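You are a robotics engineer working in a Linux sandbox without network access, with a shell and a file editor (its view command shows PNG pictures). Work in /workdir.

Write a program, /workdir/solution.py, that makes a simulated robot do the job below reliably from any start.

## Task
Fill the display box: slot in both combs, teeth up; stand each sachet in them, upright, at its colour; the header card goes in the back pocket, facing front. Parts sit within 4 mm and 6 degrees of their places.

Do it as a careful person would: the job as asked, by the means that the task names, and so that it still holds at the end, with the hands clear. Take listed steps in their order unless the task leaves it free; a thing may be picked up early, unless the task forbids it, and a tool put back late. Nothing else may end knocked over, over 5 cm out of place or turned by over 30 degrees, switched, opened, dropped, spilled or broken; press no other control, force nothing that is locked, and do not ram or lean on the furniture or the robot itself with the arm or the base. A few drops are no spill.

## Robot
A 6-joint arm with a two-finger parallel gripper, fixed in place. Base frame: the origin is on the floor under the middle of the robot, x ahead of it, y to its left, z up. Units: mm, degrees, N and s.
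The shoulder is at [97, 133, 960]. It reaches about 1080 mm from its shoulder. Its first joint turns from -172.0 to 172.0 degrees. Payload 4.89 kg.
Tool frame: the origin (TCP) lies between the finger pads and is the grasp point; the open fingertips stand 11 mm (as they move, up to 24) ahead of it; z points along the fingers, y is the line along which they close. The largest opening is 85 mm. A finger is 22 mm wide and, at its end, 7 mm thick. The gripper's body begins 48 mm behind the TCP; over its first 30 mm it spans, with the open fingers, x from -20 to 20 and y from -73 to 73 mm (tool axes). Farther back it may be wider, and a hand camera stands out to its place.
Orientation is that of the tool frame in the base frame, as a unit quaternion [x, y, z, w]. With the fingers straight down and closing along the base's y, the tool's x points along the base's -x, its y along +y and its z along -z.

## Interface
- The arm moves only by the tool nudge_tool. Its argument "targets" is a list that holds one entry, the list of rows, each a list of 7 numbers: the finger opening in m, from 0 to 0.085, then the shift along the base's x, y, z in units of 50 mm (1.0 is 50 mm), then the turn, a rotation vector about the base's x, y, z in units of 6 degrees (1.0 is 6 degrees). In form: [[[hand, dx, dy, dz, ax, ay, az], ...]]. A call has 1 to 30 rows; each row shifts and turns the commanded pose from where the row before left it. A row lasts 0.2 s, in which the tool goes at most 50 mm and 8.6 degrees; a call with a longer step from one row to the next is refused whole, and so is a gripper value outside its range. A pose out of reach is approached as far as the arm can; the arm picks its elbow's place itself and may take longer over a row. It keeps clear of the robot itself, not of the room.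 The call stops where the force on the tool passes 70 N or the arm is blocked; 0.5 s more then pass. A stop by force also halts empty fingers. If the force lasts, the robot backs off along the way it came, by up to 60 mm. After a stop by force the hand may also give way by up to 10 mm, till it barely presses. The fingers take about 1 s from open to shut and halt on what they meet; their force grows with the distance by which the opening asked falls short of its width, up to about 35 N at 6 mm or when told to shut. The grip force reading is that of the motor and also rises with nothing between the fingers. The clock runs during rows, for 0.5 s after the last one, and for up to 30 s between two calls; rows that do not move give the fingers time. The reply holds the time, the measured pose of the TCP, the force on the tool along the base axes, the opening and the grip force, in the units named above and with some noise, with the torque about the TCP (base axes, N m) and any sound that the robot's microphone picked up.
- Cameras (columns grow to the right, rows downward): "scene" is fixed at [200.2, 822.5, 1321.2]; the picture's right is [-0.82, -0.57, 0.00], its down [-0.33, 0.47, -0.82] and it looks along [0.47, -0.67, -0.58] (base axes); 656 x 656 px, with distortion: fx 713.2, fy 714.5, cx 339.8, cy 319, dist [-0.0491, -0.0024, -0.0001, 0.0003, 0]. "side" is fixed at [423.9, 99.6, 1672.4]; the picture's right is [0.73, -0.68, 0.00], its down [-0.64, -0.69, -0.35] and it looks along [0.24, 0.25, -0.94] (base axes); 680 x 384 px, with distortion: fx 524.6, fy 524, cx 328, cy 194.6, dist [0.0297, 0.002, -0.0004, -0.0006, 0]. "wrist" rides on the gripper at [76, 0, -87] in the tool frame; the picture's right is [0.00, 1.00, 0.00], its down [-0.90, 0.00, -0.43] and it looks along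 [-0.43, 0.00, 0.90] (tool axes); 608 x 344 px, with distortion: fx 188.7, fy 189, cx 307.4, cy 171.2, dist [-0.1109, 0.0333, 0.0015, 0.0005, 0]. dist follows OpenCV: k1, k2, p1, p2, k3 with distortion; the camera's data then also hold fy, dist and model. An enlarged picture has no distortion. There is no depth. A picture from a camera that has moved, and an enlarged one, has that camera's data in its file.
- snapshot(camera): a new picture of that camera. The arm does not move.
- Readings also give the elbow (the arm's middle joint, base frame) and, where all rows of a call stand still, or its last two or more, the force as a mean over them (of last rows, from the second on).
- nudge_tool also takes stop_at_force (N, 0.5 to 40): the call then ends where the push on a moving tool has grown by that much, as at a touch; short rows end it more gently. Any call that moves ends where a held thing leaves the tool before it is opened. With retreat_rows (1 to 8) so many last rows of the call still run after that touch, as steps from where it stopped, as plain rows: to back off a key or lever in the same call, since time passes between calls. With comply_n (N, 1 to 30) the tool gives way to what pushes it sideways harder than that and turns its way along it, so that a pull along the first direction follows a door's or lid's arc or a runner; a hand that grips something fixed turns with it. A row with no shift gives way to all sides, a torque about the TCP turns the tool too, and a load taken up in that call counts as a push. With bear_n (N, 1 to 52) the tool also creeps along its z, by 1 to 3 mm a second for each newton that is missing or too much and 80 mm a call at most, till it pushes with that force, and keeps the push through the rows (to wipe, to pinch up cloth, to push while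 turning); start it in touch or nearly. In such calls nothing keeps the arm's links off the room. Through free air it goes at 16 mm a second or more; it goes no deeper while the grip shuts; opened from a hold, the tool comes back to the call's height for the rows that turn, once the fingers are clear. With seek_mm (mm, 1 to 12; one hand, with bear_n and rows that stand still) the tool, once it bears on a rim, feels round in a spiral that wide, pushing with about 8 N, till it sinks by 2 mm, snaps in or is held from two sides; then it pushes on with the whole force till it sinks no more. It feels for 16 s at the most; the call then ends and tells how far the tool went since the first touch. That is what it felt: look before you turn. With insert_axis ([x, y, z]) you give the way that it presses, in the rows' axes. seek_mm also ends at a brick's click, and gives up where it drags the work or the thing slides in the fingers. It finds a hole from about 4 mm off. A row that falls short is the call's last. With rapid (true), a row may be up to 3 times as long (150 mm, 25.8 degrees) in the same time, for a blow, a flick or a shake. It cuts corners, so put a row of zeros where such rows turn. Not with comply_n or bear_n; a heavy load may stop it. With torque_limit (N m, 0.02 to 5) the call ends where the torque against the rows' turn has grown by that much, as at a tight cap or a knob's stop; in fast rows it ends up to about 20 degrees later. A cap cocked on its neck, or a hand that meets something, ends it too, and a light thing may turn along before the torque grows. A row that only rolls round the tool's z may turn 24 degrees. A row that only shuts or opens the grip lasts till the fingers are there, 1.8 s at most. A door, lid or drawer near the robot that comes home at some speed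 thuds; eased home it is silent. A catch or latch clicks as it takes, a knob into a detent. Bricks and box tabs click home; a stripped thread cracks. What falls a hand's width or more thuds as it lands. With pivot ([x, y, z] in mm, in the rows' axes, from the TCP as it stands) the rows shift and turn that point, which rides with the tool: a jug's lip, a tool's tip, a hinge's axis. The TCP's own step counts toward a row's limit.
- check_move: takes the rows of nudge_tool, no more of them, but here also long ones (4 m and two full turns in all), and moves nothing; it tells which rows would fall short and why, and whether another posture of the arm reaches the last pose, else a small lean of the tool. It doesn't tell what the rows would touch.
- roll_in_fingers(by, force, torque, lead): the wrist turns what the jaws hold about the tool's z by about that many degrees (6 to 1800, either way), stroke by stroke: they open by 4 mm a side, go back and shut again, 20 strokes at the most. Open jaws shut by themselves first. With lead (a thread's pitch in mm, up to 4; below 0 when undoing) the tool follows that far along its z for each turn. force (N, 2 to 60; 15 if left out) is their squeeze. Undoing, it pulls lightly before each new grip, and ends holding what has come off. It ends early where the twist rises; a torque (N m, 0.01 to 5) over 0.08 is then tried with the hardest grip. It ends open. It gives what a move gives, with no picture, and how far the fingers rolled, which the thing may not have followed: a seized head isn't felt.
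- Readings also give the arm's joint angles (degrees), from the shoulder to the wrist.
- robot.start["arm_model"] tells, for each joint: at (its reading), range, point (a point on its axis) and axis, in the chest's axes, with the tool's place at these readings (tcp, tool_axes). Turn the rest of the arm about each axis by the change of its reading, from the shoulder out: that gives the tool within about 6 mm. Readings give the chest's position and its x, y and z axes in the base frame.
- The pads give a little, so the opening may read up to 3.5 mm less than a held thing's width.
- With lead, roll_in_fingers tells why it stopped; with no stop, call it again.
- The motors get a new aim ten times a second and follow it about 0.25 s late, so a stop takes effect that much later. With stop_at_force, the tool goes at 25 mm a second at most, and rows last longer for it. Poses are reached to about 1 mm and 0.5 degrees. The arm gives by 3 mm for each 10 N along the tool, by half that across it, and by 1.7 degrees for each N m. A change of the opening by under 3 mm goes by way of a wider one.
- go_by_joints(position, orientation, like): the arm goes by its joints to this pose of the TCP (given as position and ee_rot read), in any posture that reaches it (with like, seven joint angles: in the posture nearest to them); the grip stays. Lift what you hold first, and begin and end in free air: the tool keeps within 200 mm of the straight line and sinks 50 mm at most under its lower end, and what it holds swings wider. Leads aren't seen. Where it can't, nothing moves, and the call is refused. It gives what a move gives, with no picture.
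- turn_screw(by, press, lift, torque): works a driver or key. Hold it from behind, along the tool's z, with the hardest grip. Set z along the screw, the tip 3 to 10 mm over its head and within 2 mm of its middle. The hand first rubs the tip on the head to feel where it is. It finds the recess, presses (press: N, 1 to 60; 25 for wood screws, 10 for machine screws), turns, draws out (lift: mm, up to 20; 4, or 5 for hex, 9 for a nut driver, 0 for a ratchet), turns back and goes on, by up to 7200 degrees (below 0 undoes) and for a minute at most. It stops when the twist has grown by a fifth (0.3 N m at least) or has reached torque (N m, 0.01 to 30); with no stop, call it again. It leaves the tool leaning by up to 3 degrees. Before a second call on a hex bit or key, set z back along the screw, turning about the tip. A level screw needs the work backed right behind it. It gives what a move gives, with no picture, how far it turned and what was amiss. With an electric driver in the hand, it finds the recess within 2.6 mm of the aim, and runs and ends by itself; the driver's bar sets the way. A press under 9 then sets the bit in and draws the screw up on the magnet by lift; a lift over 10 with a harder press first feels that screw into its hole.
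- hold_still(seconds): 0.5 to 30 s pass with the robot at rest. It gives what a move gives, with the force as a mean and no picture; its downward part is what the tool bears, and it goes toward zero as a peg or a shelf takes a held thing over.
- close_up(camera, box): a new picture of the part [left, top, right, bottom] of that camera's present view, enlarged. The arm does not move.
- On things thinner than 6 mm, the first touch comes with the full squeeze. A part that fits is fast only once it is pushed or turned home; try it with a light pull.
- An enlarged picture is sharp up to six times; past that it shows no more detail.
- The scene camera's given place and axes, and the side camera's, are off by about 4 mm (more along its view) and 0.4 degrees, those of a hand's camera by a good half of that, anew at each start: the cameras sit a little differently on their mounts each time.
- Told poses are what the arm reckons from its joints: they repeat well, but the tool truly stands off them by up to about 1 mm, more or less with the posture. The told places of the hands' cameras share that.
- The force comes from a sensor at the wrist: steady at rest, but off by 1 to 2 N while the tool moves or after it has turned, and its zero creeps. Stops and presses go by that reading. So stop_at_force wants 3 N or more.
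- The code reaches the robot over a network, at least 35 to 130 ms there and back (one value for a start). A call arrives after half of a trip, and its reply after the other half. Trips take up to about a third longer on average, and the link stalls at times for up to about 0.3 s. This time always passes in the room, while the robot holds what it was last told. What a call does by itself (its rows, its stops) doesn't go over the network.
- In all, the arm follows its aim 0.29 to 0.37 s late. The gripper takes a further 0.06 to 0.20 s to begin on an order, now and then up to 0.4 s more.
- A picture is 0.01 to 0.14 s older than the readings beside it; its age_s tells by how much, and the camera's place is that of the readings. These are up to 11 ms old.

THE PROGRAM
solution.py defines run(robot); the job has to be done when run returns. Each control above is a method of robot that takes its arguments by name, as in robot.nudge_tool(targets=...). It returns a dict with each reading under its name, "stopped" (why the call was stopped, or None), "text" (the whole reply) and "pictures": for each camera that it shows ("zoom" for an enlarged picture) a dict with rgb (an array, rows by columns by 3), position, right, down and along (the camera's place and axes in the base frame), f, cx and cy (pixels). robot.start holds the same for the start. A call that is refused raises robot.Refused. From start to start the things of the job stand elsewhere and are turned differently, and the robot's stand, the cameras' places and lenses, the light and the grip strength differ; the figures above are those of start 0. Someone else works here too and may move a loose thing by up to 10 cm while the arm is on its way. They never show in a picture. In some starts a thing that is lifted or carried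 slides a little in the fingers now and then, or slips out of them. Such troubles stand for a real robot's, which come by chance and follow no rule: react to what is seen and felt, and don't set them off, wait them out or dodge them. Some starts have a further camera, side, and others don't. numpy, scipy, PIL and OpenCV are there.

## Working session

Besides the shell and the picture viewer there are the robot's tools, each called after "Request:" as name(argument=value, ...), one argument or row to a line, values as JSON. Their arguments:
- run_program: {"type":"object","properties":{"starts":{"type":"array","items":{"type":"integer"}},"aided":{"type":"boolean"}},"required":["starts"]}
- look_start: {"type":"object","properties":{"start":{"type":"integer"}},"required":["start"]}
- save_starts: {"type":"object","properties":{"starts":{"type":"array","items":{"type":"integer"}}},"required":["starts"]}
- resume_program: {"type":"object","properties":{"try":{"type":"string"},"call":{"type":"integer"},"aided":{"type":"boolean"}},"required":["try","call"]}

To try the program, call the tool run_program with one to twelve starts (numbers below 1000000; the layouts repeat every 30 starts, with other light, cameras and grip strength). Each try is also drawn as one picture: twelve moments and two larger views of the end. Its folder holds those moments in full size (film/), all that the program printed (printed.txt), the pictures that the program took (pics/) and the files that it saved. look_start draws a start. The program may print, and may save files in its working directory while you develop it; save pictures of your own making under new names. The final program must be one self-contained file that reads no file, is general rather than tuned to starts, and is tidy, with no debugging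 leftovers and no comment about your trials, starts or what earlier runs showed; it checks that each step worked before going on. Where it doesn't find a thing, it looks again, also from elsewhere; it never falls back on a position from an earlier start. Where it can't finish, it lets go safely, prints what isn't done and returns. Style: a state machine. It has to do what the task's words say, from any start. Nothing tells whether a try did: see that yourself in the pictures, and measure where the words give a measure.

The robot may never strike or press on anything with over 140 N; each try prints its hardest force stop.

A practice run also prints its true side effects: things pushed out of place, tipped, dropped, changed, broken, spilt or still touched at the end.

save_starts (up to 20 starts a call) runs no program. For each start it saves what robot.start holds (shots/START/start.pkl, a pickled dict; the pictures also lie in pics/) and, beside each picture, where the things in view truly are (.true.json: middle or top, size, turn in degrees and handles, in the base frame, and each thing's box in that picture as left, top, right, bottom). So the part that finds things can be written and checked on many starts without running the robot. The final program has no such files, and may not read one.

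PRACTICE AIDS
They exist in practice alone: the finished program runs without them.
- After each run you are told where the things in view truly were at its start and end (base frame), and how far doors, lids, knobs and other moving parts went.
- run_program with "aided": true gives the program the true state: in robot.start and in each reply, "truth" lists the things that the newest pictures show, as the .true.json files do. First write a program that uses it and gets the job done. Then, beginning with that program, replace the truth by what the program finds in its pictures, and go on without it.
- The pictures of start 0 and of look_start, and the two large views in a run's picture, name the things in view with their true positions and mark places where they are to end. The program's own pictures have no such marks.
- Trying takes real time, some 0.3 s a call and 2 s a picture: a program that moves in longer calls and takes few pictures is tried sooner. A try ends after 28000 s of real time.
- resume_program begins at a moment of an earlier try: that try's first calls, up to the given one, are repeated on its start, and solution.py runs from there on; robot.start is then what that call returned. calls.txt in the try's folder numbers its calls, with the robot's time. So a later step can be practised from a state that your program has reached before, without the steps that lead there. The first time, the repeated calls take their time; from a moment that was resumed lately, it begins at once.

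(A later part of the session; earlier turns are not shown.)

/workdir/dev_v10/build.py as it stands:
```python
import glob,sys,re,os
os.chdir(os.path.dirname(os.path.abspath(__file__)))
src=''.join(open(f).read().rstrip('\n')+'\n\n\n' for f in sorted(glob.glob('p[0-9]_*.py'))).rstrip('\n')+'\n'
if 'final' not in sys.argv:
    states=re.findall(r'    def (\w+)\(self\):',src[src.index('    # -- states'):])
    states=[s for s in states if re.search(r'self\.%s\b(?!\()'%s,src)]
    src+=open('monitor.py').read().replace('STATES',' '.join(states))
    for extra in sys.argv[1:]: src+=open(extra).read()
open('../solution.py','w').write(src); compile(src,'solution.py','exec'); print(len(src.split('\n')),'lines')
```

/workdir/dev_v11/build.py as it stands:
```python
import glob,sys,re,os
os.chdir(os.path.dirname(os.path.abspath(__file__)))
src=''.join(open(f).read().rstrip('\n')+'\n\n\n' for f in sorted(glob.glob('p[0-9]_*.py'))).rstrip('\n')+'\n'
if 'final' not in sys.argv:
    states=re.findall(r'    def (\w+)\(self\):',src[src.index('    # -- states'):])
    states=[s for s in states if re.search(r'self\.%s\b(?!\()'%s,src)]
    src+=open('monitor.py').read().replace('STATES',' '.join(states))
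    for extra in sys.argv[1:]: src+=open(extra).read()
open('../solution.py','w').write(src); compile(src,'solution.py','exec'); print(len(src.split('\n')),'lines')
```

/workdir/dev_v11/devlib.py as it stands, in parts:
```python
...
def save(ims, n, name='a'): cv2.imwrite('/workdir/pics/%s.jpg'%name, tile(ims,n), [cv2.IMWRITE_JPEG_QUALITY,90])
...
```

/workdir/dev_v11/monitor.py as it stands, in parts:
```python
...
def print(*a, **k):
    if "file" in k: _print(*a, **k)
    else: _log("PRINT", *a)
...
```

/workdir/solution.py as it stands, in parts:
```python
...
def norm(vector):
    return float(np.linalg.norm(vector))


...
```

Request:
run_program(
  starts=[224,225,226,227,228,229,230,231,232,233,234,235],
)

```text
start 224: the program ran to its end; ended at 454 s after 268 calls; force stops 0; side effects: none; picture: runs/045_start224/film.png
truly, at the start (base frame, mm): display box middle [729.0, 407.0, 748.0], turned -43.0 degrees; card comb middle [605.0, 300.0, 745.0], turned -52.0 degrees; card comb middle [633.0, 322.0, 745.0], turned -52.0 degrees; mint sachet middle [761.0, 222.0, 764.0], turned 31.0 degrees; mint sachet middle [468.0, 489.0, 764.0], turned 59.0 degrees; mint sachet middle [808.0, 142.0, 764.0], turned 31.0 degrees; chamomile sachet middle [521.0, 457.0, 764.0], turned 59.0 degrees; chamomile sachet middle [792.0, 168.0, 764.0], turned 31.0 degrees; chamomile sachet middle [441.0, 505.0, 764.0], turned 59.0 degrees; hibiscus sachet middle [776.0, 195.0, 764.0], turned 31.0 degrees; hibiscus sachet middle [494.0, 473.0, 764.0], turned 59.0 degrees; hibiscus sachet middle [547.0, 441.0, 764.0], turned 59.0 degrees; header card middle [547.0, 611.0, 791.0], turned -12.0 degrees; sachet rack middle [494.0, 473.0, 734.0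], turned -31.0 degrees; card rack middle [546.0, 609.0, 733.0], turned 78.0 degrees
truly, at the end (base frame, mm): display box middle [726.0, 411.0, 748.0], turned -43.0 degrees; card comb middle [744.0, 430.0, 745.0], turned -43.0 degrees; card comb middle [703.0, 386.0, 745.0], turned -43.0 degrees; mint sachet middle [691.0, 438.0, 776.0], turned 47.0 degrees; mint sachet middle [676.0, 453.0, 776.0], turned 47.0 degrees; mint sachet middle [660.0, 468.0, 776.0], turned 47.0 degrees; chamomile sachet middle [738.0, 394.0, 776.0], turned 47.0 degrees; chamomile sachet middle [707.0, 424.0, 776.0], turned 47.0 degrees; chamomile sachet middle [723.0, 409.0, 776.0], turned 47.0 degrees; hibiscus sachet middle [786.0, 350.0, 776.0], turned 47.0 degrees; hibiscus sachet middle [771.0, 364.0, 776.0], turned 47.0 degrees; hibiscus sachet middle [754.0, 379.0, 776.0], turned 47.0 degrees; header card middle [767.0, 456.0, 791.0], turned -44.0 degrees; comb rack middle [619.0, 311.0, 728.0], turned 38.0 degrees; sachet rack middle [785.0, 180.0, 734.0], turned -59.0 degrees; crimping iron plug middle [1029.0, 386.0, 764.0], turned -135.0 degrees
The display box is filled.

start 225: the program ran to its end; ended at 497 s after 272 calls; force stops 0; side effects: none; picture: runs/045_start225/film.png
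truly, at the start (base frame, mm): display box middle [835.0, 384.0, 748.0], turned -38.0 degrees; card comb middle [727.0, 245.0, 745.0], turned -39.0 degrees; card comb middle [750.0, 273.0, 745.0], turned -39.0 degrees; mint sachet middle [861.0, 171.0, 764.0], turned 48.0 degrees; mint sachet middle [592.0, 491.0, 764.0], turned 75.0 degrees; mint sachet middle [930.0, 109.0, 764.0], turned 48.0 degrees; chamomile sachet middle [652.0, 475.0, 764.0], turned 75.0 degrees; chamomile sachet middle [907.0, 130.0, 764.0], turned 48.0 degrees; chamomile sachet middle [562.0, 499.0, 764.0], turned 75.0 degrees; hibiscus sachet middle [884.0, 150.0, 764.0], turned 48.0 degrees; hibiscus sachet middle [622.0, 483.0, 764.0], turned 75.0 degrees; hibiscus sachet middle [682.0, 467.0, 764.0], turned 75.0 degrees; header card middle [706.0, 582.0, 791.0], turned -53.0 degrees
truly, at the end (base frame, mm): display box middle [831.0, 386.0, 748.0], turned -38.0 degrees; card comb middle [847.0, 407.0, 745.0], turned -38.0 degrees; card comb middle [810.0, 359.0, 745.0], turned -38.0 degrees; mint sachet middle [794.0, 410.0, 776.0], turned 52.0 degrees; mint sachet middle [777.0, 424.0, 776.0], turned 52.0 degrees; mint sachet middle [760.0, 437.0, 776.0], turned 52.0 degrees; chamomile sachet middle [829.0, 385.0, 776.0], turned 52.0 degrees; chamomile sachet middle [845.0, 371.0, 776.0], turned 52.0 degrees; chamomile sachet middle [811.0, 397.0, 776.0], turned 52.0 degrees; hibiscus sachet middle [896.0, 332.0, 776.0], turned 52.0 degrees; hibiscus sachet middle [879.0, 344.0, 776.0], turned 52.0 degrees; hibiscus sachet middle [862.0, 358.0, 776.0], turned 52.0 degrees; header card middle [868.0, 435.0, 791.0], turned -38.0 degrees; comb rack middle [738.0, 259.0, 728.0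], turned 51.0 degrees; sachet rack middle [896.0, 140.0, 734.0], turned -42.0 degrees; crimping iron plug middle [1135.0, 350.0, 764.0], turned -135.0 degrees
The display box is filled.

start 226: the program ran to its end; ended at 573 s after 326 calls; force stops 0; side effects: none; picture: runs/045_start226/film.png
truly, at the start (base frame, mm): display box middle [782.0, 460.0, 748.0], turned 148.0 degrees; card comb middle [670.0, 349.0, 745.0], turned -42.0 degrees; card comb middle [694.0, 375.0, 745.0], turned -42.0 degrees; mint sachet middle [857.0, 314.0, 764.0], turned 35.0 degrees; mint sachet middle [493.0, 595.0, 764.0], turned 48.0 degrees; mint sachet middle [910.0, 238.0, 764.0], turned 35.0 degrees; chamomile sachet middle [539.0, 553.0, 764.0], turned 48.0 degrees; chamomile sachet middle [892.0, 263.0, 764.0], turned 35.0 degrees; chamomile sachet middle [470.0, 615.0, 764.0], turned 48.0 degrees; hibiscus sachet middle [874.0, 289.0, 764.0], turned 35.0 degrees; hibiscus sachet middle [516.0, 574.0, 764.0], turned 48.0 degrees; hibiscus sachet middle [562.0, 532.0, 764.0], turned 48.0 degrees; header card middle [627.0, 606.0, 791.0], turned -40.0 degrees; comb rack middle [682.0, 362.0, 728.0], turned 48.0 degrees; sachet rack middle [516.0, 574.0, 734.0], turned -42.0 degrees
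truly, at the end (base frame, mm): display box middle [772.0, 467.0, 748.0], turned 148.0 degrees; card comb middle [759.0, 445.0, 745.0], turned -32.0 degrees; card comb middle [791.0, 496.0, 745.0], turned -32.0 degrees; mint sachet middle [812.0, 448.0, 776.0], turned 58.0 degrees; mint sachet middle [848.0, 425.0, 776.0], turned 58.0 degrees; mint sachet middle [829.0, 435.0, 776.0], turned 58.0 degrees; chamomile sachet middle [775.0, 471.0, 776.0], turned 58.0 degrees; chamomile sachet middle [793.0, 459.0, 776.0], turned 58.0 degrees; chamomile sachet middle [757.0, 482.0, 776.0], turned 58.0 degrees; hibiscus sachet middle [700.0, 516.0, 776.0], turned 58.0 degrees; hibiscus sachet middle [721.0, 505.0, 776.0], turned 58.0 degrees; hibiscus sachet middle [739.0, 493.0, 776.0], turned 58.0 degrees; header card middle [739.0, 415.0, 791.0], turned 148.0 degrees; comb rack middle [682.0, 362.0, 728.0], turned 48.0 degrees; sachet rack middle [883.0, 276.0, 734.0], turned -55.0 degrees; card rack middle [628.0, 606.0, 733.0], turned 50.0 degrees
truly, parts that move: crimping iron jaw turns from 16 (shut) to 0 (open) degrees: 16 at the start, 16 to 16 on the way, 16 at the end
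the yellow sachet slid in the fingers
lift: the header card is not between the fingers
The display box is filled.

start 227: the program ran to its end; ended at 469 s after 270 calls; force stops 0; side effects: none; picture: runs/045_start227/film.png
truly, at the start (base frame, mm): display box middle [693.0, 382.0, 748.0], turned -45.0 degrees; card comb middle [581.0, 284.0, 745.0], turned -54.0 degrees; card comb middle [611.0, 305.0, 745.0], turned -54.0 degrees; mint sachet middle [771.0, 235.0, 764.0], turned 61.0 degrees; mint sachet middle [468.0, 497.0, 764.0], turned 65.0 degrees; mint sachet middle [852.0, 190.0, 764.0], turned 61.0 degrees; chamomile sachet middle [524.0, 470.0, 764.0], turned 65.0 degrees; chamomile sachet middle [825.0, 205.0, 764.0], turned 61.0 degrees; chamomile sachet middle [440.0, 510.0, 764.0], turned 65.0 degrees; hibiscus sachet middle [798.0, 220.0, 764.0], turned 61.0 degrees; hibiscus sachet middle [496.0, 484.0, 764.0], turned 65.0 degrees; hibiscus sachet middle [552.0, 457.0, 764.0], turned 65.0 degrees; header card middle [557.0, 594.0, 791.0], turned -51.0 degrees; sachet rack middle [496.0, 484.0, 734.0], turned -25.0 degrees
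truly, at the end (base frame, mm): display box middle [691.0, 385.0, 748.0], turned -45.0 degrees; card comb middle [667.0, 361.0, 745.0], turned -44.0 degrees; card comb middle [709.0, 404.0, 745.0], turned -45.0 degrees; mint sachet middle [626.0, 444.0, 776.0], turned 45.0 degrees; mint sachet middle [657.0, 413.0, 776.0], turned 45.0 degrees; mint sachet middle [642.0, 428.0, 776.0], turned 45.0 degrees; chamomile sachet middle [672.0, 398.0, 776.0], turned 45.0 degrees; chamomile sachet middle [703.0, 368.0, 776.0], turned 45.0 degrees; chamomile sachet middle [688.0, 384.0, 776.0], turned 45.0 degrees; hibiscus sachet middle [748.0, 322.0, 776.0], turned 45.0 degrees; hibiscus sachet middle [734.0, 338.0, 776.0], turned 45.0 degrees; hibiscus sachet middle [719.0, 353.0, 776.0], turned 45.0 degrees; header card middle [734.0, 430.0, 791.0], turned -45.0 degrees; sachet rack middle [813.0, 211.0, 734.0], turned -29.0 degrees; comb rack middle [596.0, 295.0, 728.0], turned 36.0 degrees; crimping iron plug middle [993.0, 350.0, 764.0], turned -135.0 degrees
The display box is filled.

start 228: the program ran to its end; ended at 495 s after 270 calls; force stops 0; side effects: none; picture: runs/045_start228/film.png
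truly, at the start (base frame, mm): display box middle [799.0, 488.0, 748.0], turned -45.0 degrees; card comb middle [697.0, 371.0, 745.0], turned -34.0 degrees; card comb middle [718.0, 401.0, 745.0], turned -34.0 degrees; mint sachet middle [851.0, 299.0, 764.0], turned 52.0 degrees; mint sachet middle [541.0, 646.0, 764.0], turned 36.0 degrees; mint sachet middle [925.0, 242.0, 764.0], turned 52.0 degrees; chamomile sachet middle [578.0, 596.0, 764.0], turned 36.0 degrees; chamomile sachet middle [900.0, 261.0, 764.0], turned 52.0 degrees; chamomile sachet middle [523.0, 672.0, 764.0], turned 36.0 degrees; hibiscus sachet middle [876.0, 280.0, 764.0], turned 52.0 degrees; hibiscus sachet middle [560.0, 621.0, 764.0], turned 36.0 degrees; hibiscus sachet middle [596.0, 571.0, 764.0], turned 36.0 degrees; header card middle [687.0, 681.0, 791.0], turned -50.0 degrees; comb rack middle [707.0, 386.0, 728.0], turned 56.0 degrees
truly, at the end (base frame, mm): display box middle [791.0, 491.0, 748.0], turned -45.0 degrees; card comb middle [810.0, 510.0, 745.0], turned -45.0 degrees; card comb middle [767.0, 467.0, 745.0], turned -45.0 degrees; mint sachet middle [757.0, 519.0, 776.0], turned 45.0 degrees; mint sachet middle [741.0, 535.0, 776.0], turned 45.0 degrees; mint sachet middle [727.0, 550.0, 776.0], turned 45.0 degrees; chamomile sachet middle [786.0, 489.0, 776.0], turned 45.0 degrees; chamomile sachet middle [802.0, 473.0, 776.0], turned 45.0 degrees; chamomile sachet middle [772.0, 503.0, 776.0], turned 45.0 degrees; hibiscus sachet middle [850.0, 426.0, 776.0], turned 45.0 degrees; hibiscus sachet middle [833.0, 442.0, 776.0], turned 45.0 degrees; hibiscus sachet middle [818.0, 457.0, 776.0], turned 45.0 degrees; header card middle [833.0, 533.0, 791.0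], turned -45.0 degrees; comb rack middle [708.0, 386.0, 728.0], turned 55.0 degrees; sachet rack middle [887.0, 271.0, 734.0], turned -38.0 degrees; crimping iron plug middle [1100.0, 456.0, 764.0], turned -135.0 degrees
truly, parts that move: crimping iron jaw turns from 16 (shut) to 0 (open) degrees: 16 at the start, 16 to 16 on the way, 16 at the end
The display box is filled.

start 229: the program ran to its end; ended at 443 s after 268 calls; force stops 0; side effects: none; picture: runs/045_start229/film.png
truly, at the start (base frame, mm): display box middle [748.0, 441.0, 748.0], turned -40.0 degrees; card comb middle [584.0, 370.0, 745.0], turned -44.0 degrees; card comb middle [609.0, 396.0, 745.0], turned -44.0 degrees; mint sachet middle [874.0, 341.0, 764.0], turned 19.0 degrees; mint sachet middle [530.0, 620.0, 764.0], turned 28.0 degrees; mint sachet middle [904.0, 253.0, 764.0], turned 19.0 degrees; chamomile sachet middle [560.0, 566.0, 764.0], turned 28.0 degrees; chamomile sachet middle [894.0, 282.0, 764.0], turned 19.0 degrees; chamomile sachet middle [515.0, 647.0, 764.0], turned 28.0 degrees; hibiscus sachet middle [884.0, 312.0, 764.0], turned 19.0 degrees; hibiscus sachet middle [545.0, 593.0, 764.0], turned 28.0 degrees; hibiscus sachet middle [574.0, 538.0, 764.0], turned 28.0 degrees; header card middle [651.0, 649.0, 791.0], turned -40.0 degrees; comb rack middle [597.0, 383.0, 728.0], turned 46.0 degrees
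truly, at the end (base frame, mm): display box middle [744.0, 445.0, 748.0], turned -40.0 degrees; card comb middle [761.0, 465.0, 745.0], turned -40.0 degrees; card comb middle [723.0, 418.0, 745.0], turned -39.0 degrees; mint sachet middle [675.0, 497.0, 776.0], turned 51.0 degrees; mint sachet middle [692.0, 483.0, 776.0], turned 51.0 degrees; mint sachet middle [709.0, 470.0, 776.0], turned 51.0 degrees; chamomile sachet middle [758.0, 428.0, 776.0], turned 51.0 degrees; chamomile sachet middle [741.0, 443.0, 776.0], turned 51.0 degrees; chamomile sachet middle [725.0, 456.0, 776.0], turned 51.0 degrees; hibiscus sachet middle [790.0, 401.0, 776.0], turned 51.0 degrees; hibiscus sachet middle [807.0, 386.0, 776.0], turned 51.0 degrees; hibiscus sachet middle [775.0, 414.0, 776.0], turned 51.0 degrees; header card middle [783.0, 493.0, 791.0], turned -40.0 degrees; sachet rack middle [889.0, 296.0, 734.0], turned -71.0 degrees; comb rack middle [596.0, 383.0, 728.0], turned 46.0 degrees; crimping iron plug middle [1064.0, 421.0, 764.0], turned -135.0 degrees
truly, parts that move: crimping iron switch slides from 0 (shut) to 7 (open) mm: 7 at the start, 7 to 7 on the way, 7 at the end
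The display box is filled.

start 230: the program ran to its end; ended at 490 s after 272 calls; force stops 0; side effects: none; picture: runs/045_start230/film.png
truly, at the start (base frame, mm): display box middle [862.0, 338.0, 748.0], turned -46.0 degrees; card comb middle [758.0, 236.0, 745.0], turned -40.0 degrees; card comb middle [781.0, 263.0, 745.0], turned -40.0 degrees; mint sachet middle [883.0, 154.0, 764.0], turned 54.0 degrees; mint sachet middle [612.0, 433.0, 764.0], turned 61.0 degrees; mint sachet middle [958.0, 100.0, 764.0], turned 54.0 degrees; chamomile sachet middle [666.0, 403.0, 764.0], turned 61.0 degrees; chamomile sachet middle [933.0, 118.0, 764.0], turned 54.0 degrees; chamomile sachet middle [585.0, 448.0, 764.0], turned 61.0 degrees; hibiscus sachet middle [908.0, 136.0, 764.0], turned 54.0 degrees; hibiscus sachet middle [639.0, 418.0, 764.0], turned 61.0 degrees; hibiscus sachet middle [693.0, 388.0, 764.0], turned 61.0 degrees; header card middle [691.0, 552.0, 791.0], turned -36.0 degrees
truly, at the end (base frame, mm): display box middle [858.0, 342.0, 748.0], turned -46.0 degrees; card comb middle [833.0, 318.0, 745.0], turned -46.0 degrees; card comb middle [877.0, 360.0, 745.0], turned -46.0 degrees; mint sachet middle [810.0, 385.0, 776.0], turned 44.0 degrees; mint sachet middle [825.0, 371.0, 776.0], turned 44.0 degrees; mint sachet middle [795.0, 402.0, 776.0], turned 44.0 degrees; chamomile sachet middle [869.0, 324.0, 776.0], turned 44.0 degrees; chamomile sachet middle [855.0, 340.0, 776.0], turned 44.0 degrees; chamomile sachet middle [839.0, 355.0, 776.0], turned 44.0 degrees; hibiscus sachet middle [915.0, 278.0, 776.0], turned 44.0 degrees; hibiscus sachet middle [899.0, 293.0, 776.0], turned 44.0 degrees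; hibiscus sachet middle [884.0, 310.0, 776.0], turned 44.0 degrees; header card middle [902.0, 386.0, 791.0], turned -46.0 degrees; comb rack middle [769.0, 250.0, 728.0], turned 50.0 degrees; sachet rack middle [921.0, 126.0, 734.0], turned -36.0 degrees; crimping iron plug middle [1170.0, 315.0, 764.0], turned -135.0 degrees
The display box is filled.

start 231: the program ran to its end; ended at 602 s after 338 calls; force stops 0; side effects: none; picture: runs/045_start231/film.png
truly, at the start (base frame, mm): display box middle [841.0, 364.0, 748.0], turned -47.0 degrees; card comb middle [691.0, 299.0, 745.0], turned -56.0 degrees; card comb middle [720.0, 319.0, 745.0], turned -56.0 degrees; mint sachet middle [865.0, 177.0, 764.0], turned 57.0 degrees; mint sachet middle [603.0, 545.0, 764.0], turned 30.0 degrees; mint sachet middle [943.0, 126.0, 764.0], turned 57.0 degrees; chamomile sachet middle [633.0, 491.0, 764.0], turned 30.0 degrees; chamomile sachet middle [917.0, 143.0, 764.0], turned 57.0 degrees; chamomile sachet middle [587.0, 572.0, 764.0], turned 30.0 degrees; hibiscus sachet middle [891.0, 160.0, 764.0], turned 57.0 degrees; hibiscus sachet middle [618.0, 518.0, 764.0], turned 30.0 degrees; hibiscus sachet middle [649.0, 465.0, 764.0], turned 30.0 degrees; header card middle [743.0, 549.0, 791.0], turned -35.0 degrees; comb rack middle [705.0, 309.0, 728.0], turned 34.0 degrees; sachet rack middle [904.0, 152.0, 734.0], turned -33.0 degrees
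truly, at the end (base frame, mm): display box middle [836.0, 366.0, 748.0], turned -46.0 degrees; card comb middle [811.0, 343.0, 745.0], turned -46.0 degrees; card comb middle [855.0, 385.0, 745.0], turned -46.0 degrees; mint sachet middle [789.0, 410.0, 776.0], turned 44.0 degrees; mint sachet middle [803.0, 395.0, 776.0], turned 44.0 degrees; mint sachet middle [774.0, 427.0, 776.0], turned 44.0 degrees; chamomile sachet middle [848.0, 349.0, 776.0], turned 44.0 degrees; chamomile sachet middle [833.0, 364.0, 776.0], turned 44.0 degrees; chamomile sachet middle [818.0, 380.0, 776.0], turned 44.0 degrees; hibiscus sachet middle [892.0, 302.0, 776.0], turned 44.0 degrees; hibiscus sachet middle [877.0, 318.0, 776.0], turned 44.0 degrees; hibiscus sachet middle [862.0, 333.0, 776.0], turned 44.0 degrees; header card middle [879.0, 409.0, 791.0], turned -46.0 degrees; sachet rack middle [904.0, 152.0, 734.0], turned -33.0 degrees; comb rack middle [706.0, 309.0, 728.0], turned 34.0 degrees; crimping iron plug middle [1135.0, 350.0, 764.0], turned -135.0 degrees
truly, parts that move: crimping iron jaw turns from 16 (shut) to 0 (open) degrees: 16 at the start, 16 to 16 on the way, 16 at the end
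the green sachet caught on the way in
the green sachet caught on the way in
the green sachet caught on the way in
the green sachet caught on the way in
the green sachet caught on the way in
the green sachet caught on the way in
The display box is filled.

start 232: the program ran to its end; ended at 494 s after 274 calls; force stops 0; side effects: none; picture: runs/045_start232/film.png
truly, at the start (base frame, mm): display box middle [829.0, 400.0, 748.0], turned -45.0 degrees; card comb middle [712.0, 287.0, 745.0], turned -62.0 degrees; card comb middle [744.0, 304.0, 745.0], turned -62.0 degrees; mint sachet middle [913.0, 244.0, 764.0], turned 64.0 degrees; mint sachet middle [571.0, 468.0, 764.0], turned 34.0 degrees; mint sachet middle [997.0, 203.0, 764.0], turned 64.0 degrees; chamomile sachet middle [606.0, 417.0, 764.0], turned 34.0 degrees; chamomile sachet middle [969.0, 217.0, 764.0], turned 64.0 degrees; chamomile sachet middle [554.0, 494.0, 764.0], turned 34.0 degrees; hibiscus sachet middle [941.0, 230.0, 764.0], turned 64.0 degrees; hibiscus sachet middle [589.0, 443.0, 764.0], turned 34.0 degrees; hibiscus sachet middle [623.0, 391.0, 764.0], turned 34.0 degrees; header card middle [679.0, 554.0, 791.0], turned -38.0 degrees
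truly, at the end (base frame, mm): display box middle [825.0, 403.0, 748.0], turned -45.0 degrees; card comb middle [843.0, 421.0, 745.0], turned -45.0 degrees; card comb middle [801.0, 378.0, 745.0], turned -45.0 degrees; mint sachet middle [791.0, 430.0, 776.0], turned 45.0 degrees; mint sachet middle [761.0, 461.0, 776.0], turned 45.0 degrees; mint sachet middle [776.0, 446.0, 776.0], turned 45.0 degrees; chamomile sachet middle [807.0, 416.0, 776.0], turned 45.0 degrees; chamomile sachet middle [821.0, 400.0, 776.0], turned 45.0 degrees; chamomile sachet middle [838.0, 386.0, 776.0], turned 45.0 degrees; hibiscus sachet middle [883.0, 340.0, 776.0], turned 45.0 degrees; hibiscus sachet middle [867.0, 354.0, 776.0], turned 45.0 degrees; hibiscus sachet middle [853.0, 371.0, 776.0], turned 45.0 degrees; header card middle [868.0, 447.0, 791.0], turned -45.0 degrees; sachet rack middle [957.0, 223.0, 734.0], turned -27.0 degrees; comb rack middle [728.0, 296.0, 728.0], turned 28.0 degrees; crimping iron cord middle [914.0, 575.0, 729.0]
The display box is filled.

start 233: the program ran to its end; ended at 485 s after 270 calls; force stops 0; side effects: none; picture: runs/045_start233/film.png
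truly, at the start (base frame, mm): display box middle [820.0, 322.0, 748.0], turned -48.0 degrees; card comb middle [674.0, 259.0, 745.0], turned -40.0 degrees; card comb middle [698.0, 286.0, 745.0], turned -40.0 degrees; mint sachet middle [886.0, 187.0, 764.0], turned 48.0 degrees; mint sachet middle [524.0, 465.0, 764.0], turned 40.0 degrees; mint sachet middle [956.0, 125.0, 764.0], turned 48.0 degrees; chamomile sachet middle [564.0, 418.0, 764.0], turned 40.0 degrees; chamomile sachet middle [933.0, 146.0, 764.0], turned 48.0 degrees; chamomile sachet middle [505.0, 489.0, 764.0], turned 40.0 degrees; hibiscus sachet middle [909.0, 167.0, 764.0], turned 48.0 degrees; hibiscus sachet middle [544.0, 441.0, 764.0], turned 40.0 degrees; hibiscus sachet middle [584.0, 394.0, 764.0], turned 40.0 degrees; header card middle [649.0, 528.0, 791.0], turned -26.0 degrees
truly, at the end (base frame, mm): display box middle [817.0, 326.0, 748.0], turned -48.0 degrees; card comb middle [836.0, 344.0, 745.0], turned -48.0 degrees; card comb middle [791.0, 303.0, 745.0], turned -48.0 degrees; mint sachet middle [770.0, 372.0, 776.0], turned 42.0 degrees; mint sachet middle [756.0, 389.0, 776.0], turned 42.0 degrees; mint sachet middle [785.0, 357.0, 776.0], turned 42.0 degrees; chamomile sachet middle [813.0, 324.0, 776.0], turned 42.0 degrees; chamomile sachet middle [828.0, 308.0, 776.0], turned 42.0 degrees; chamomile sachet middle [799.0, 341.0, 776.0], turned 42.0 degrees; hibiscus sachet middle [871.0, 261.0, 776.0], turned 42.0 degrees; hibiscus sachet middle [856.0, 277.0, 776.0], turned 42.0 degrees; hibiscus sachet middle [842.0, 293.0, 776.0], turned 42.0 degrees; header card middle [862.0, 368.0, 791.0], turned -48.0 degrees; sachet rack middle [921.0, 157.0, 734.0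], turned -42.0 degrees; comb rack middle [686.0, 273.0, 728.0], turned 50.0 degrees; crimping iron plug middle [1100.0, 315.0, 764.0], turned -135.0 degrees
The display box is filled.

start 234: the program ran to its end; ended at 473 s after 268 calls; force stops 0; side effects: none; picture: runs/045_start234/film.png
truly, at the start (base frame, mm): display box middle [790.0, 412.0, 748.0], turned -45.0 degrees; card comb middle [688.0, 321.0, 745.0], turned -43.0 degrees; card comb middle [712.0, 348.0, 745.0], turned -43.0 degrees; mint sachet middle [837.0, 226.0, 764.0], turned 14.0 degrees; mint sachet middle [568.0, 567.0, 764.0], turned 25.0 degrees; mint sachet middle [859.0, 135.0, 764.0], turned 14.0 degrees; chamomile sachet middle [594.0, 510.0, 764.0], turned 25.0 degrees; chamomile sachet middle [852.0, 165.0, 764.0], turned 14.0 degrees; chamomile sachet middle [555.0, 595.0, 764.0], turned 25.0 degrees; hibiscus sachet middle [845.0, 195.0, 764.0], turned 14.0 degrees; hibiscus sachet middle [581.0, 539.0, 764.0], turned 25.0 degrees; hibiscus sachet middle [607.0, 482.0, 764.0], turned 25.0 degrees; header card middle [676.0, 616.0, 791.0], turned -38.0 degrees; comb rack middle [700.0, 334.0, 728.0], turned 47.0 degrees; sachet rack middle [848.0, 180.0, 734.0], turned -76.0 degrees
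truly, at the end (base frame, mm): display box middle [785.0, 416.0, 748.0], turned -44.0 degrees; card comb middle [803.0, 435.0, 745.0], turned -44.0 degrees; card comb middle [761.0, 392.0, 745.0], turned -44.0 degrees; mint sachet middle [720.0, 474.0, 776.0], turned 46.0 degrees; mint sachet middle [751.0, 444.0, 776.0], turned 46.0 degrees; mint sachet middle [735.0, 459.0, 776.0], turned 46.0 degrees; chamomile sachet middle [766.0, 428.0, 776.0], turned 46.0 degrees; chamomile sachet middle [782.0, 414.0, 776.0], turned 46.0 degrees; chamomile sachet middle [798.0, 399.0, 776.0], turned 46.0 degrees; hibiscus sachet middle [828.0, 368.0, 776.0], turned 46.0 degrees; hibiscus sachet middle [843.0, 354.0, 776.0], turned 46.0 degrees; hibiscus sachet middle [813.0, 384.0, 776.0], turned 46.0 degrees; header card middle [828.0, 461.0, 791.0], turned -45.0 degrees; comb rack middle [700.0, 335.0, 728.0], turned 47.0 degrees; sachet rack middle [848.0, 180.0, 734.0], turned -76.0 degrees; crimping iron plug middle [1100.0, 385.0, 764.0], turned -135.0 degrees
truly, parts that move: crimping iron jaw turns from 16 (shut) to 0 (open) degrees: 16 at the start, 16 to 16 on the way, 16 at the end
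The display box is filled.

start 235: the program ran to its end; ended at 489 s after 272 calls; force stops 0; side effects: none; picture: runs/045_start235/film.png
truly, at the start (base frame, mm): display box middle [735.0, 438.0, 748.0], turned -44.0 degrees; card comb middle [690.0, 277.0, 745.0], turned -36.0 degrees; card comb middle [711.0, 306.0, 745.0], turned -36.0 degrees; mint sachet middle [851.0, 329.0, 764.0], turned 30.0 degrees; mint sachet middle [490.0, 572.0, 764.0], turned 36.0 degrees; mint sachet middle [897.0, 248.0, 764.0], turned 30.0 degrees; chamomile sachet middle [526.0, 522.0, 764.0], turned 36.0 degrees; chamomile sachet middle [882.0, 275.0, 764.0], turned 30.0 degrees; chamomile sachet middle [472.0, 597.0, 764.0], turned 36.0 degrees; hibiscus sachet middle [866.0, 302.0, 764.0], turned 30.0 degrees; hibiscus sachet middle [508.0, 547.0, 764.0], turned 36.0 degrees; hibiscus sachet middle [544.0, 496.0, 764.0], turned 36.0 degrees; header card middle [652.0, 645.0, 791.0], turned -53.0 degrees
truly, at the end (base frame, mm): display box middle [731.0, 442.0, 748.0], turned -44.0 degrees; card comb middle [750.0, 461.0, 745.0], turned -44.0 degrees; card comb middle [708.0, 418.0, 745.0], turned -44.0 degrees; mint sachet middle [698.0, 470.0, 776.0], turned 46.0 degrees; mint sachet middle [667.0, 500.0, 776.0], turned 46.0 degrees; mint sachet middle [683.0, 484.0, 776.0], turned 46.0 degrees; chamomile sachet middle [744.0, 425.0, 776.0], turned 46.0 degrees; chamomile sachet middle [729.0, 440.0, 776.0], turned 46.0 degrees; chamomile sachet middle [713.0, 455.0, 776.0], turned 46.0 degrees; hibiscus sachet middle [791.0, 381.0, 776.0], turned 46.0 degrees; hibiscus sachet middle [774.0, 396.0, 776.0], turned 46.0 degrees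; hibiscus sachet middle [759.0, 410.0, 776.0], turned 46.0 degrees; header card middle [774.0, 488.0, 791.0], turned -44.0 degrees; comb rack middle [700.0, 291.0, 728.0], turned 54.0 degrees; sachet rack middle [874.0, 288.0, 734.0], turned -60.0 degrees; crimping iron plug middle [1064.0, 421.0, 764.0], turned -135.0 degrees
truly, parts that move: crimping iron jaw turns from 16 (shut) to 0 (open) degrees: 16 at the start, 16 to 16 on the way, 16 at the end
The display box is filled.
```

```bash
cd /workdir; cmp solution.py final_v3.py && cmp solution.py runs/045_start235/solution.py && echo same; ls runs/045_start231 runs/045_start231/film | head -30; cat > dev/judge045.py <<'E'
import numpy as np
D={224:"726 411 -43|744 430 703 386|691 438 676 453 660 468|738 394 707 424 723 409|786 350 771 364 754 379|767 456",
225:"831 386 -38|847 407 810 359|794 410 777 424 760 437|829 385 845 371 811 397|896 332 879 344 862 358|868 435",
226:"772 467 148|759 445 791 496|812 448 848 425 829 435|775 471 793 459 757 482|700 516 721 505 739 493|739 415",
227:"691 385 -45|667 361 709 404|626 444 657 413 642 428|672 398 703 368 688 384|748 322 734 338 719 353|734 430",
228:"791 491 -45|810 510 767 467|757 519 741 535 727 550|786 489 802 473 772 503|850 426 833 442 818 457|833 533",
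229:"744 445 -40|761 465 723 418|675 497 692 483 709 470|758 428 741 443 725 456|790 401 807 386 775 414|783 493",
230:"858 342 -46|833 318 877 360|810 385 825 371 795 402|869 324 855 340 839 355|915 278 899 293 884 310|902 386",
231:"836 366 -46|811 343 855 385|789 410 803 395 774 427|848 349 833 364 818 380|892 302 877 318 862 333|879 409",
232:"825 403 -45|843 421 801 378|791 430 761 461 776 446|807 416 821 400 838 386|883 340 867 354 853 371|868 447",
233:"817 326 -48|836 344 791 303|770 372 756 389 785 357|813 324 828 308 799 341|871 261 856 277 842 293|862 368",
234:"785 416 -44|803 435 761 392|720 474 751 444 735 459|766 428 782 414 798 399|828 368 843 354 813 384|828 461",
235:"731 442 -44|750 461 708 418|698 470 667 500 683 484|744 425 729 440 713 455|791 381 774 396 759 410|774 488"}
for s,l in D.items():
    g=[np.array(p.split(),float) for p in l.split('|')]; a=np.radians(g[0][2]); R=np.array([[np.cos(a),-np.sin(a)],[np.sin(a),np.cos(a)]])
    P=[(p.reshape(-1,2)-g[0][:2])@R for p in g[1:]]
    T=[[(0,26),(0,-34)]]+[[((3*k+j-4)*21.4,-4) for j in range(3)] for k in range(3)]+[[(0,61.5)]]
    e=[max(np.linalg.norm(p-t,axis=1).min() for t in ts) for p,ts in zip(P,T)]
    print(s,'comb %.1f mint %.1f chamomile %.1f hibiscus %.1f card %.1f'%tuple(e))
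E
python3 dev/judge045.py; python3 - <<'E'
from PIL import Image
im=Image.open('/workdir/runs/045_start231/film.png'); print(im.size)
E
```

```text
same
runs/045_start231:
calls.txt
film
film.png
pics
printed.txt
solution.py

runs/045_start231/film:
00_0s.png
01_31s.png
02_67s.png
03_96s.png
04_125s.png
05_159s.png
06_216s.png
07_268s.png
08_333s.png
09_413s.png
10_511s.png
11_602s.png
224 comb 0.3 mint 1.7 chamomile 1.5 hibiscus 0.8 card 0.9
225 comb 0.5 mint 1.9 chamomile 2.2 hibiscus 1.9 card 1.0
226 comb 1.0 mint 1.6 chamomile 1.1 hibiscus 1.5 card 0.4
227 comb 0.7 mint 2.1 chamomile 1.8 hibiscus 1.3 card 1.6
228 comb 0.9 mint 2.3 chamomile 2.3 hibiscus 2.1 card 2.1
229 comb 1.3 mint 0.9 chamomile 1.1 hibiscus 0.9 card 1.0
230 comb 0.7 mint 1.4 chamomile 1.3 hibiscus 1.8 card 1.3
231 comb 1.0 mint 2.2 chamomile 1.4 hibiscus 1.2 card 1.3
232 comb 1.0 mint 1.0 chamomile 1.2 hibiscus 1.2 card 0.7
233 comb 0.8 mint 2.2 chamomile 1.9 hibiscus 1.7 card 1.1
234 comb 0.6 mint 1.6 chamomile 0.9 hibiscus 0.9 card 0.8
235 comb 1.0 mint 1.5 chamomile 1.2 hibiscus 1.8 card 1.8
(1280, 1000)
```

```bash
cd /workdir; python3 - <<'E'
from PIL import Image, ImageDraw
import glob
out=Image.new('RGB',(4*400,3*300))
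for k,s in enumerate(range(224,236)):
    im=Image.open(sorted(glob.glob(f'runs/045_start{s}/film/*.png'))[-1]).convert('RGB')
    im.thumbnail((400,300)); ImageDraw.Draw(im).text((4,4),str(s),fill='yellow'); out.paste(im,(k%4*400,k//4*300))
out.save('pics/ends045.jpg',quality=88)
E
```

```text
(no output)
```

View /workdir/pics/ends045.jpg

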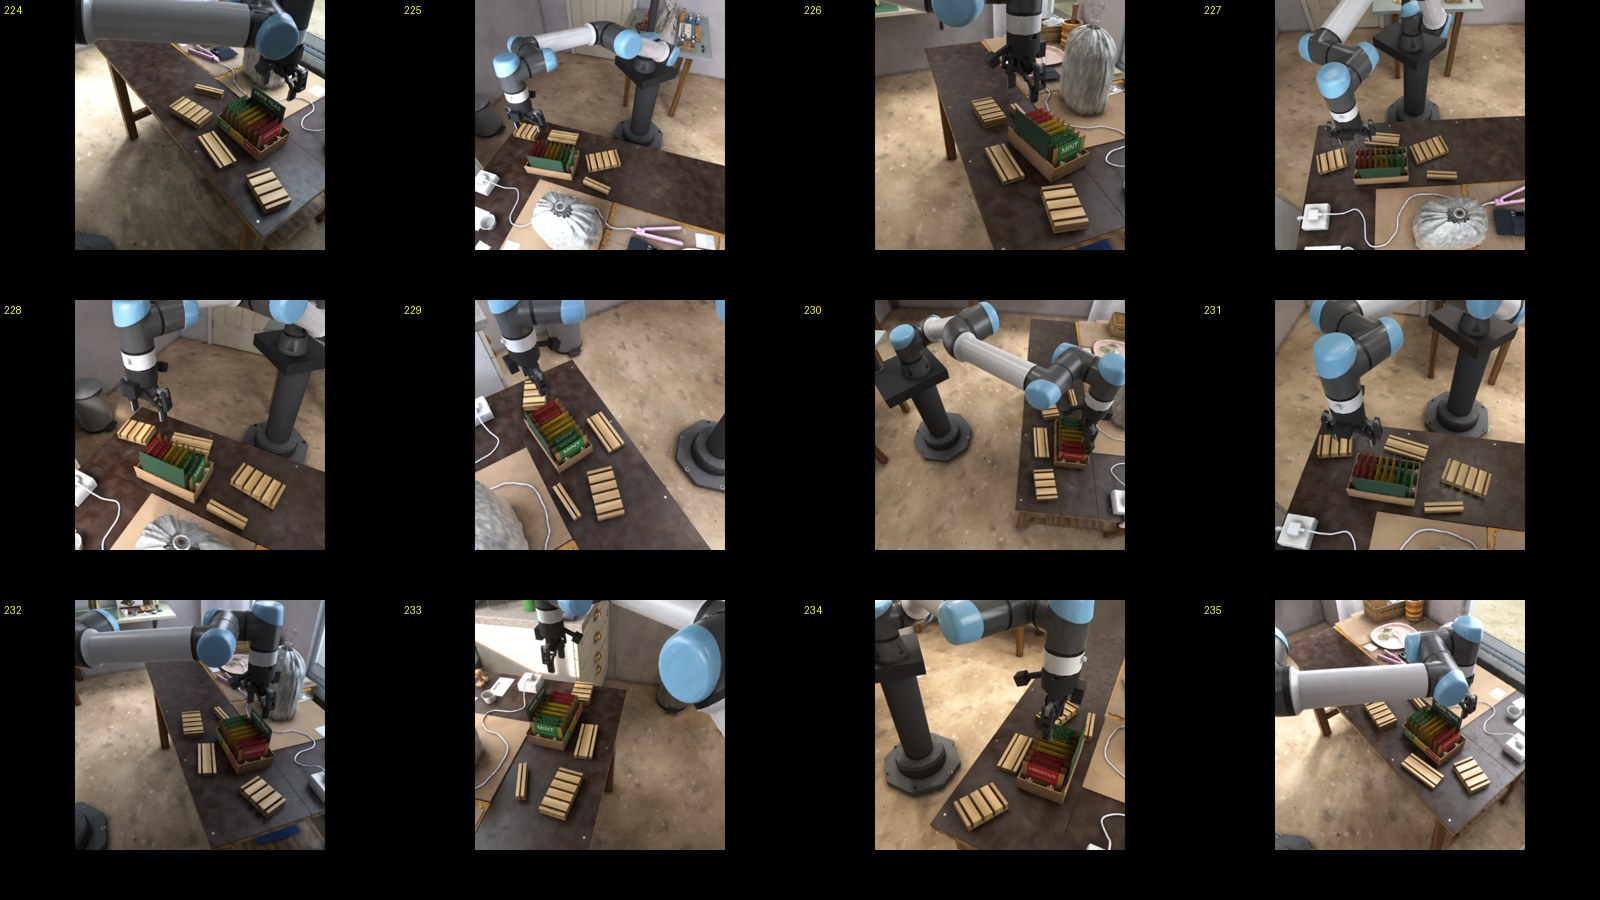

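View /workdir/runs/045_start226/film.png

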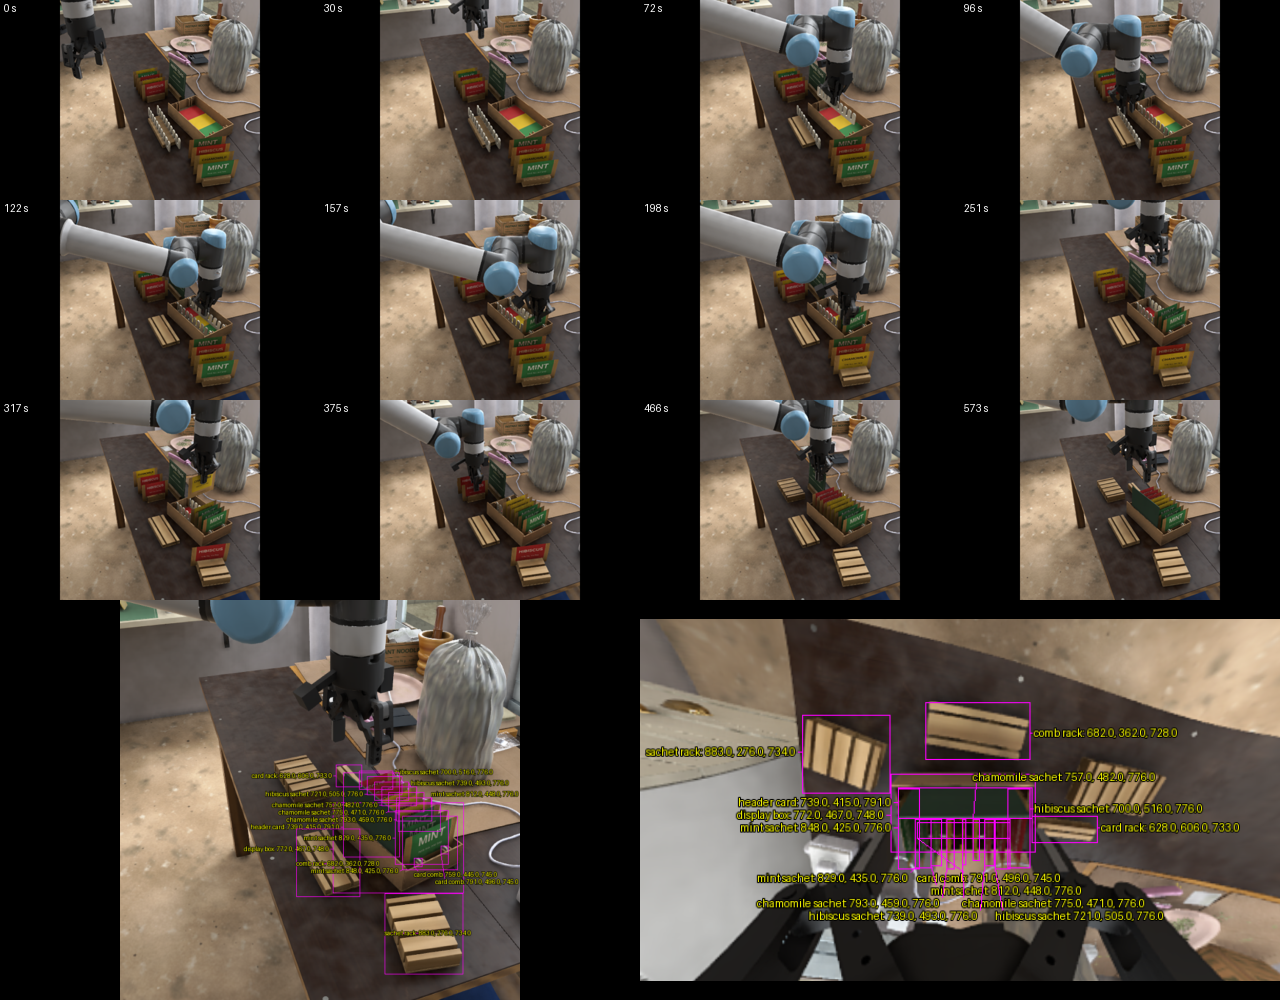

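```bash
cd /workdir/dev; python3 build.py x_drop.py; python3 rep4.py 039 2>/dev/null | tail -3 | cut -c1-200
```

```text
2024 lines
    SH21.5 rel 
    SH19.7 rel 
    DROP F0.7(t77 l77 z31-54 e3) R85@35/55 F0.6(t90 l5 z5-121 e2) R22@45/45 rel F1.0(t89 l89 z47-55 e2) Rnone rel TRUE BAD
```

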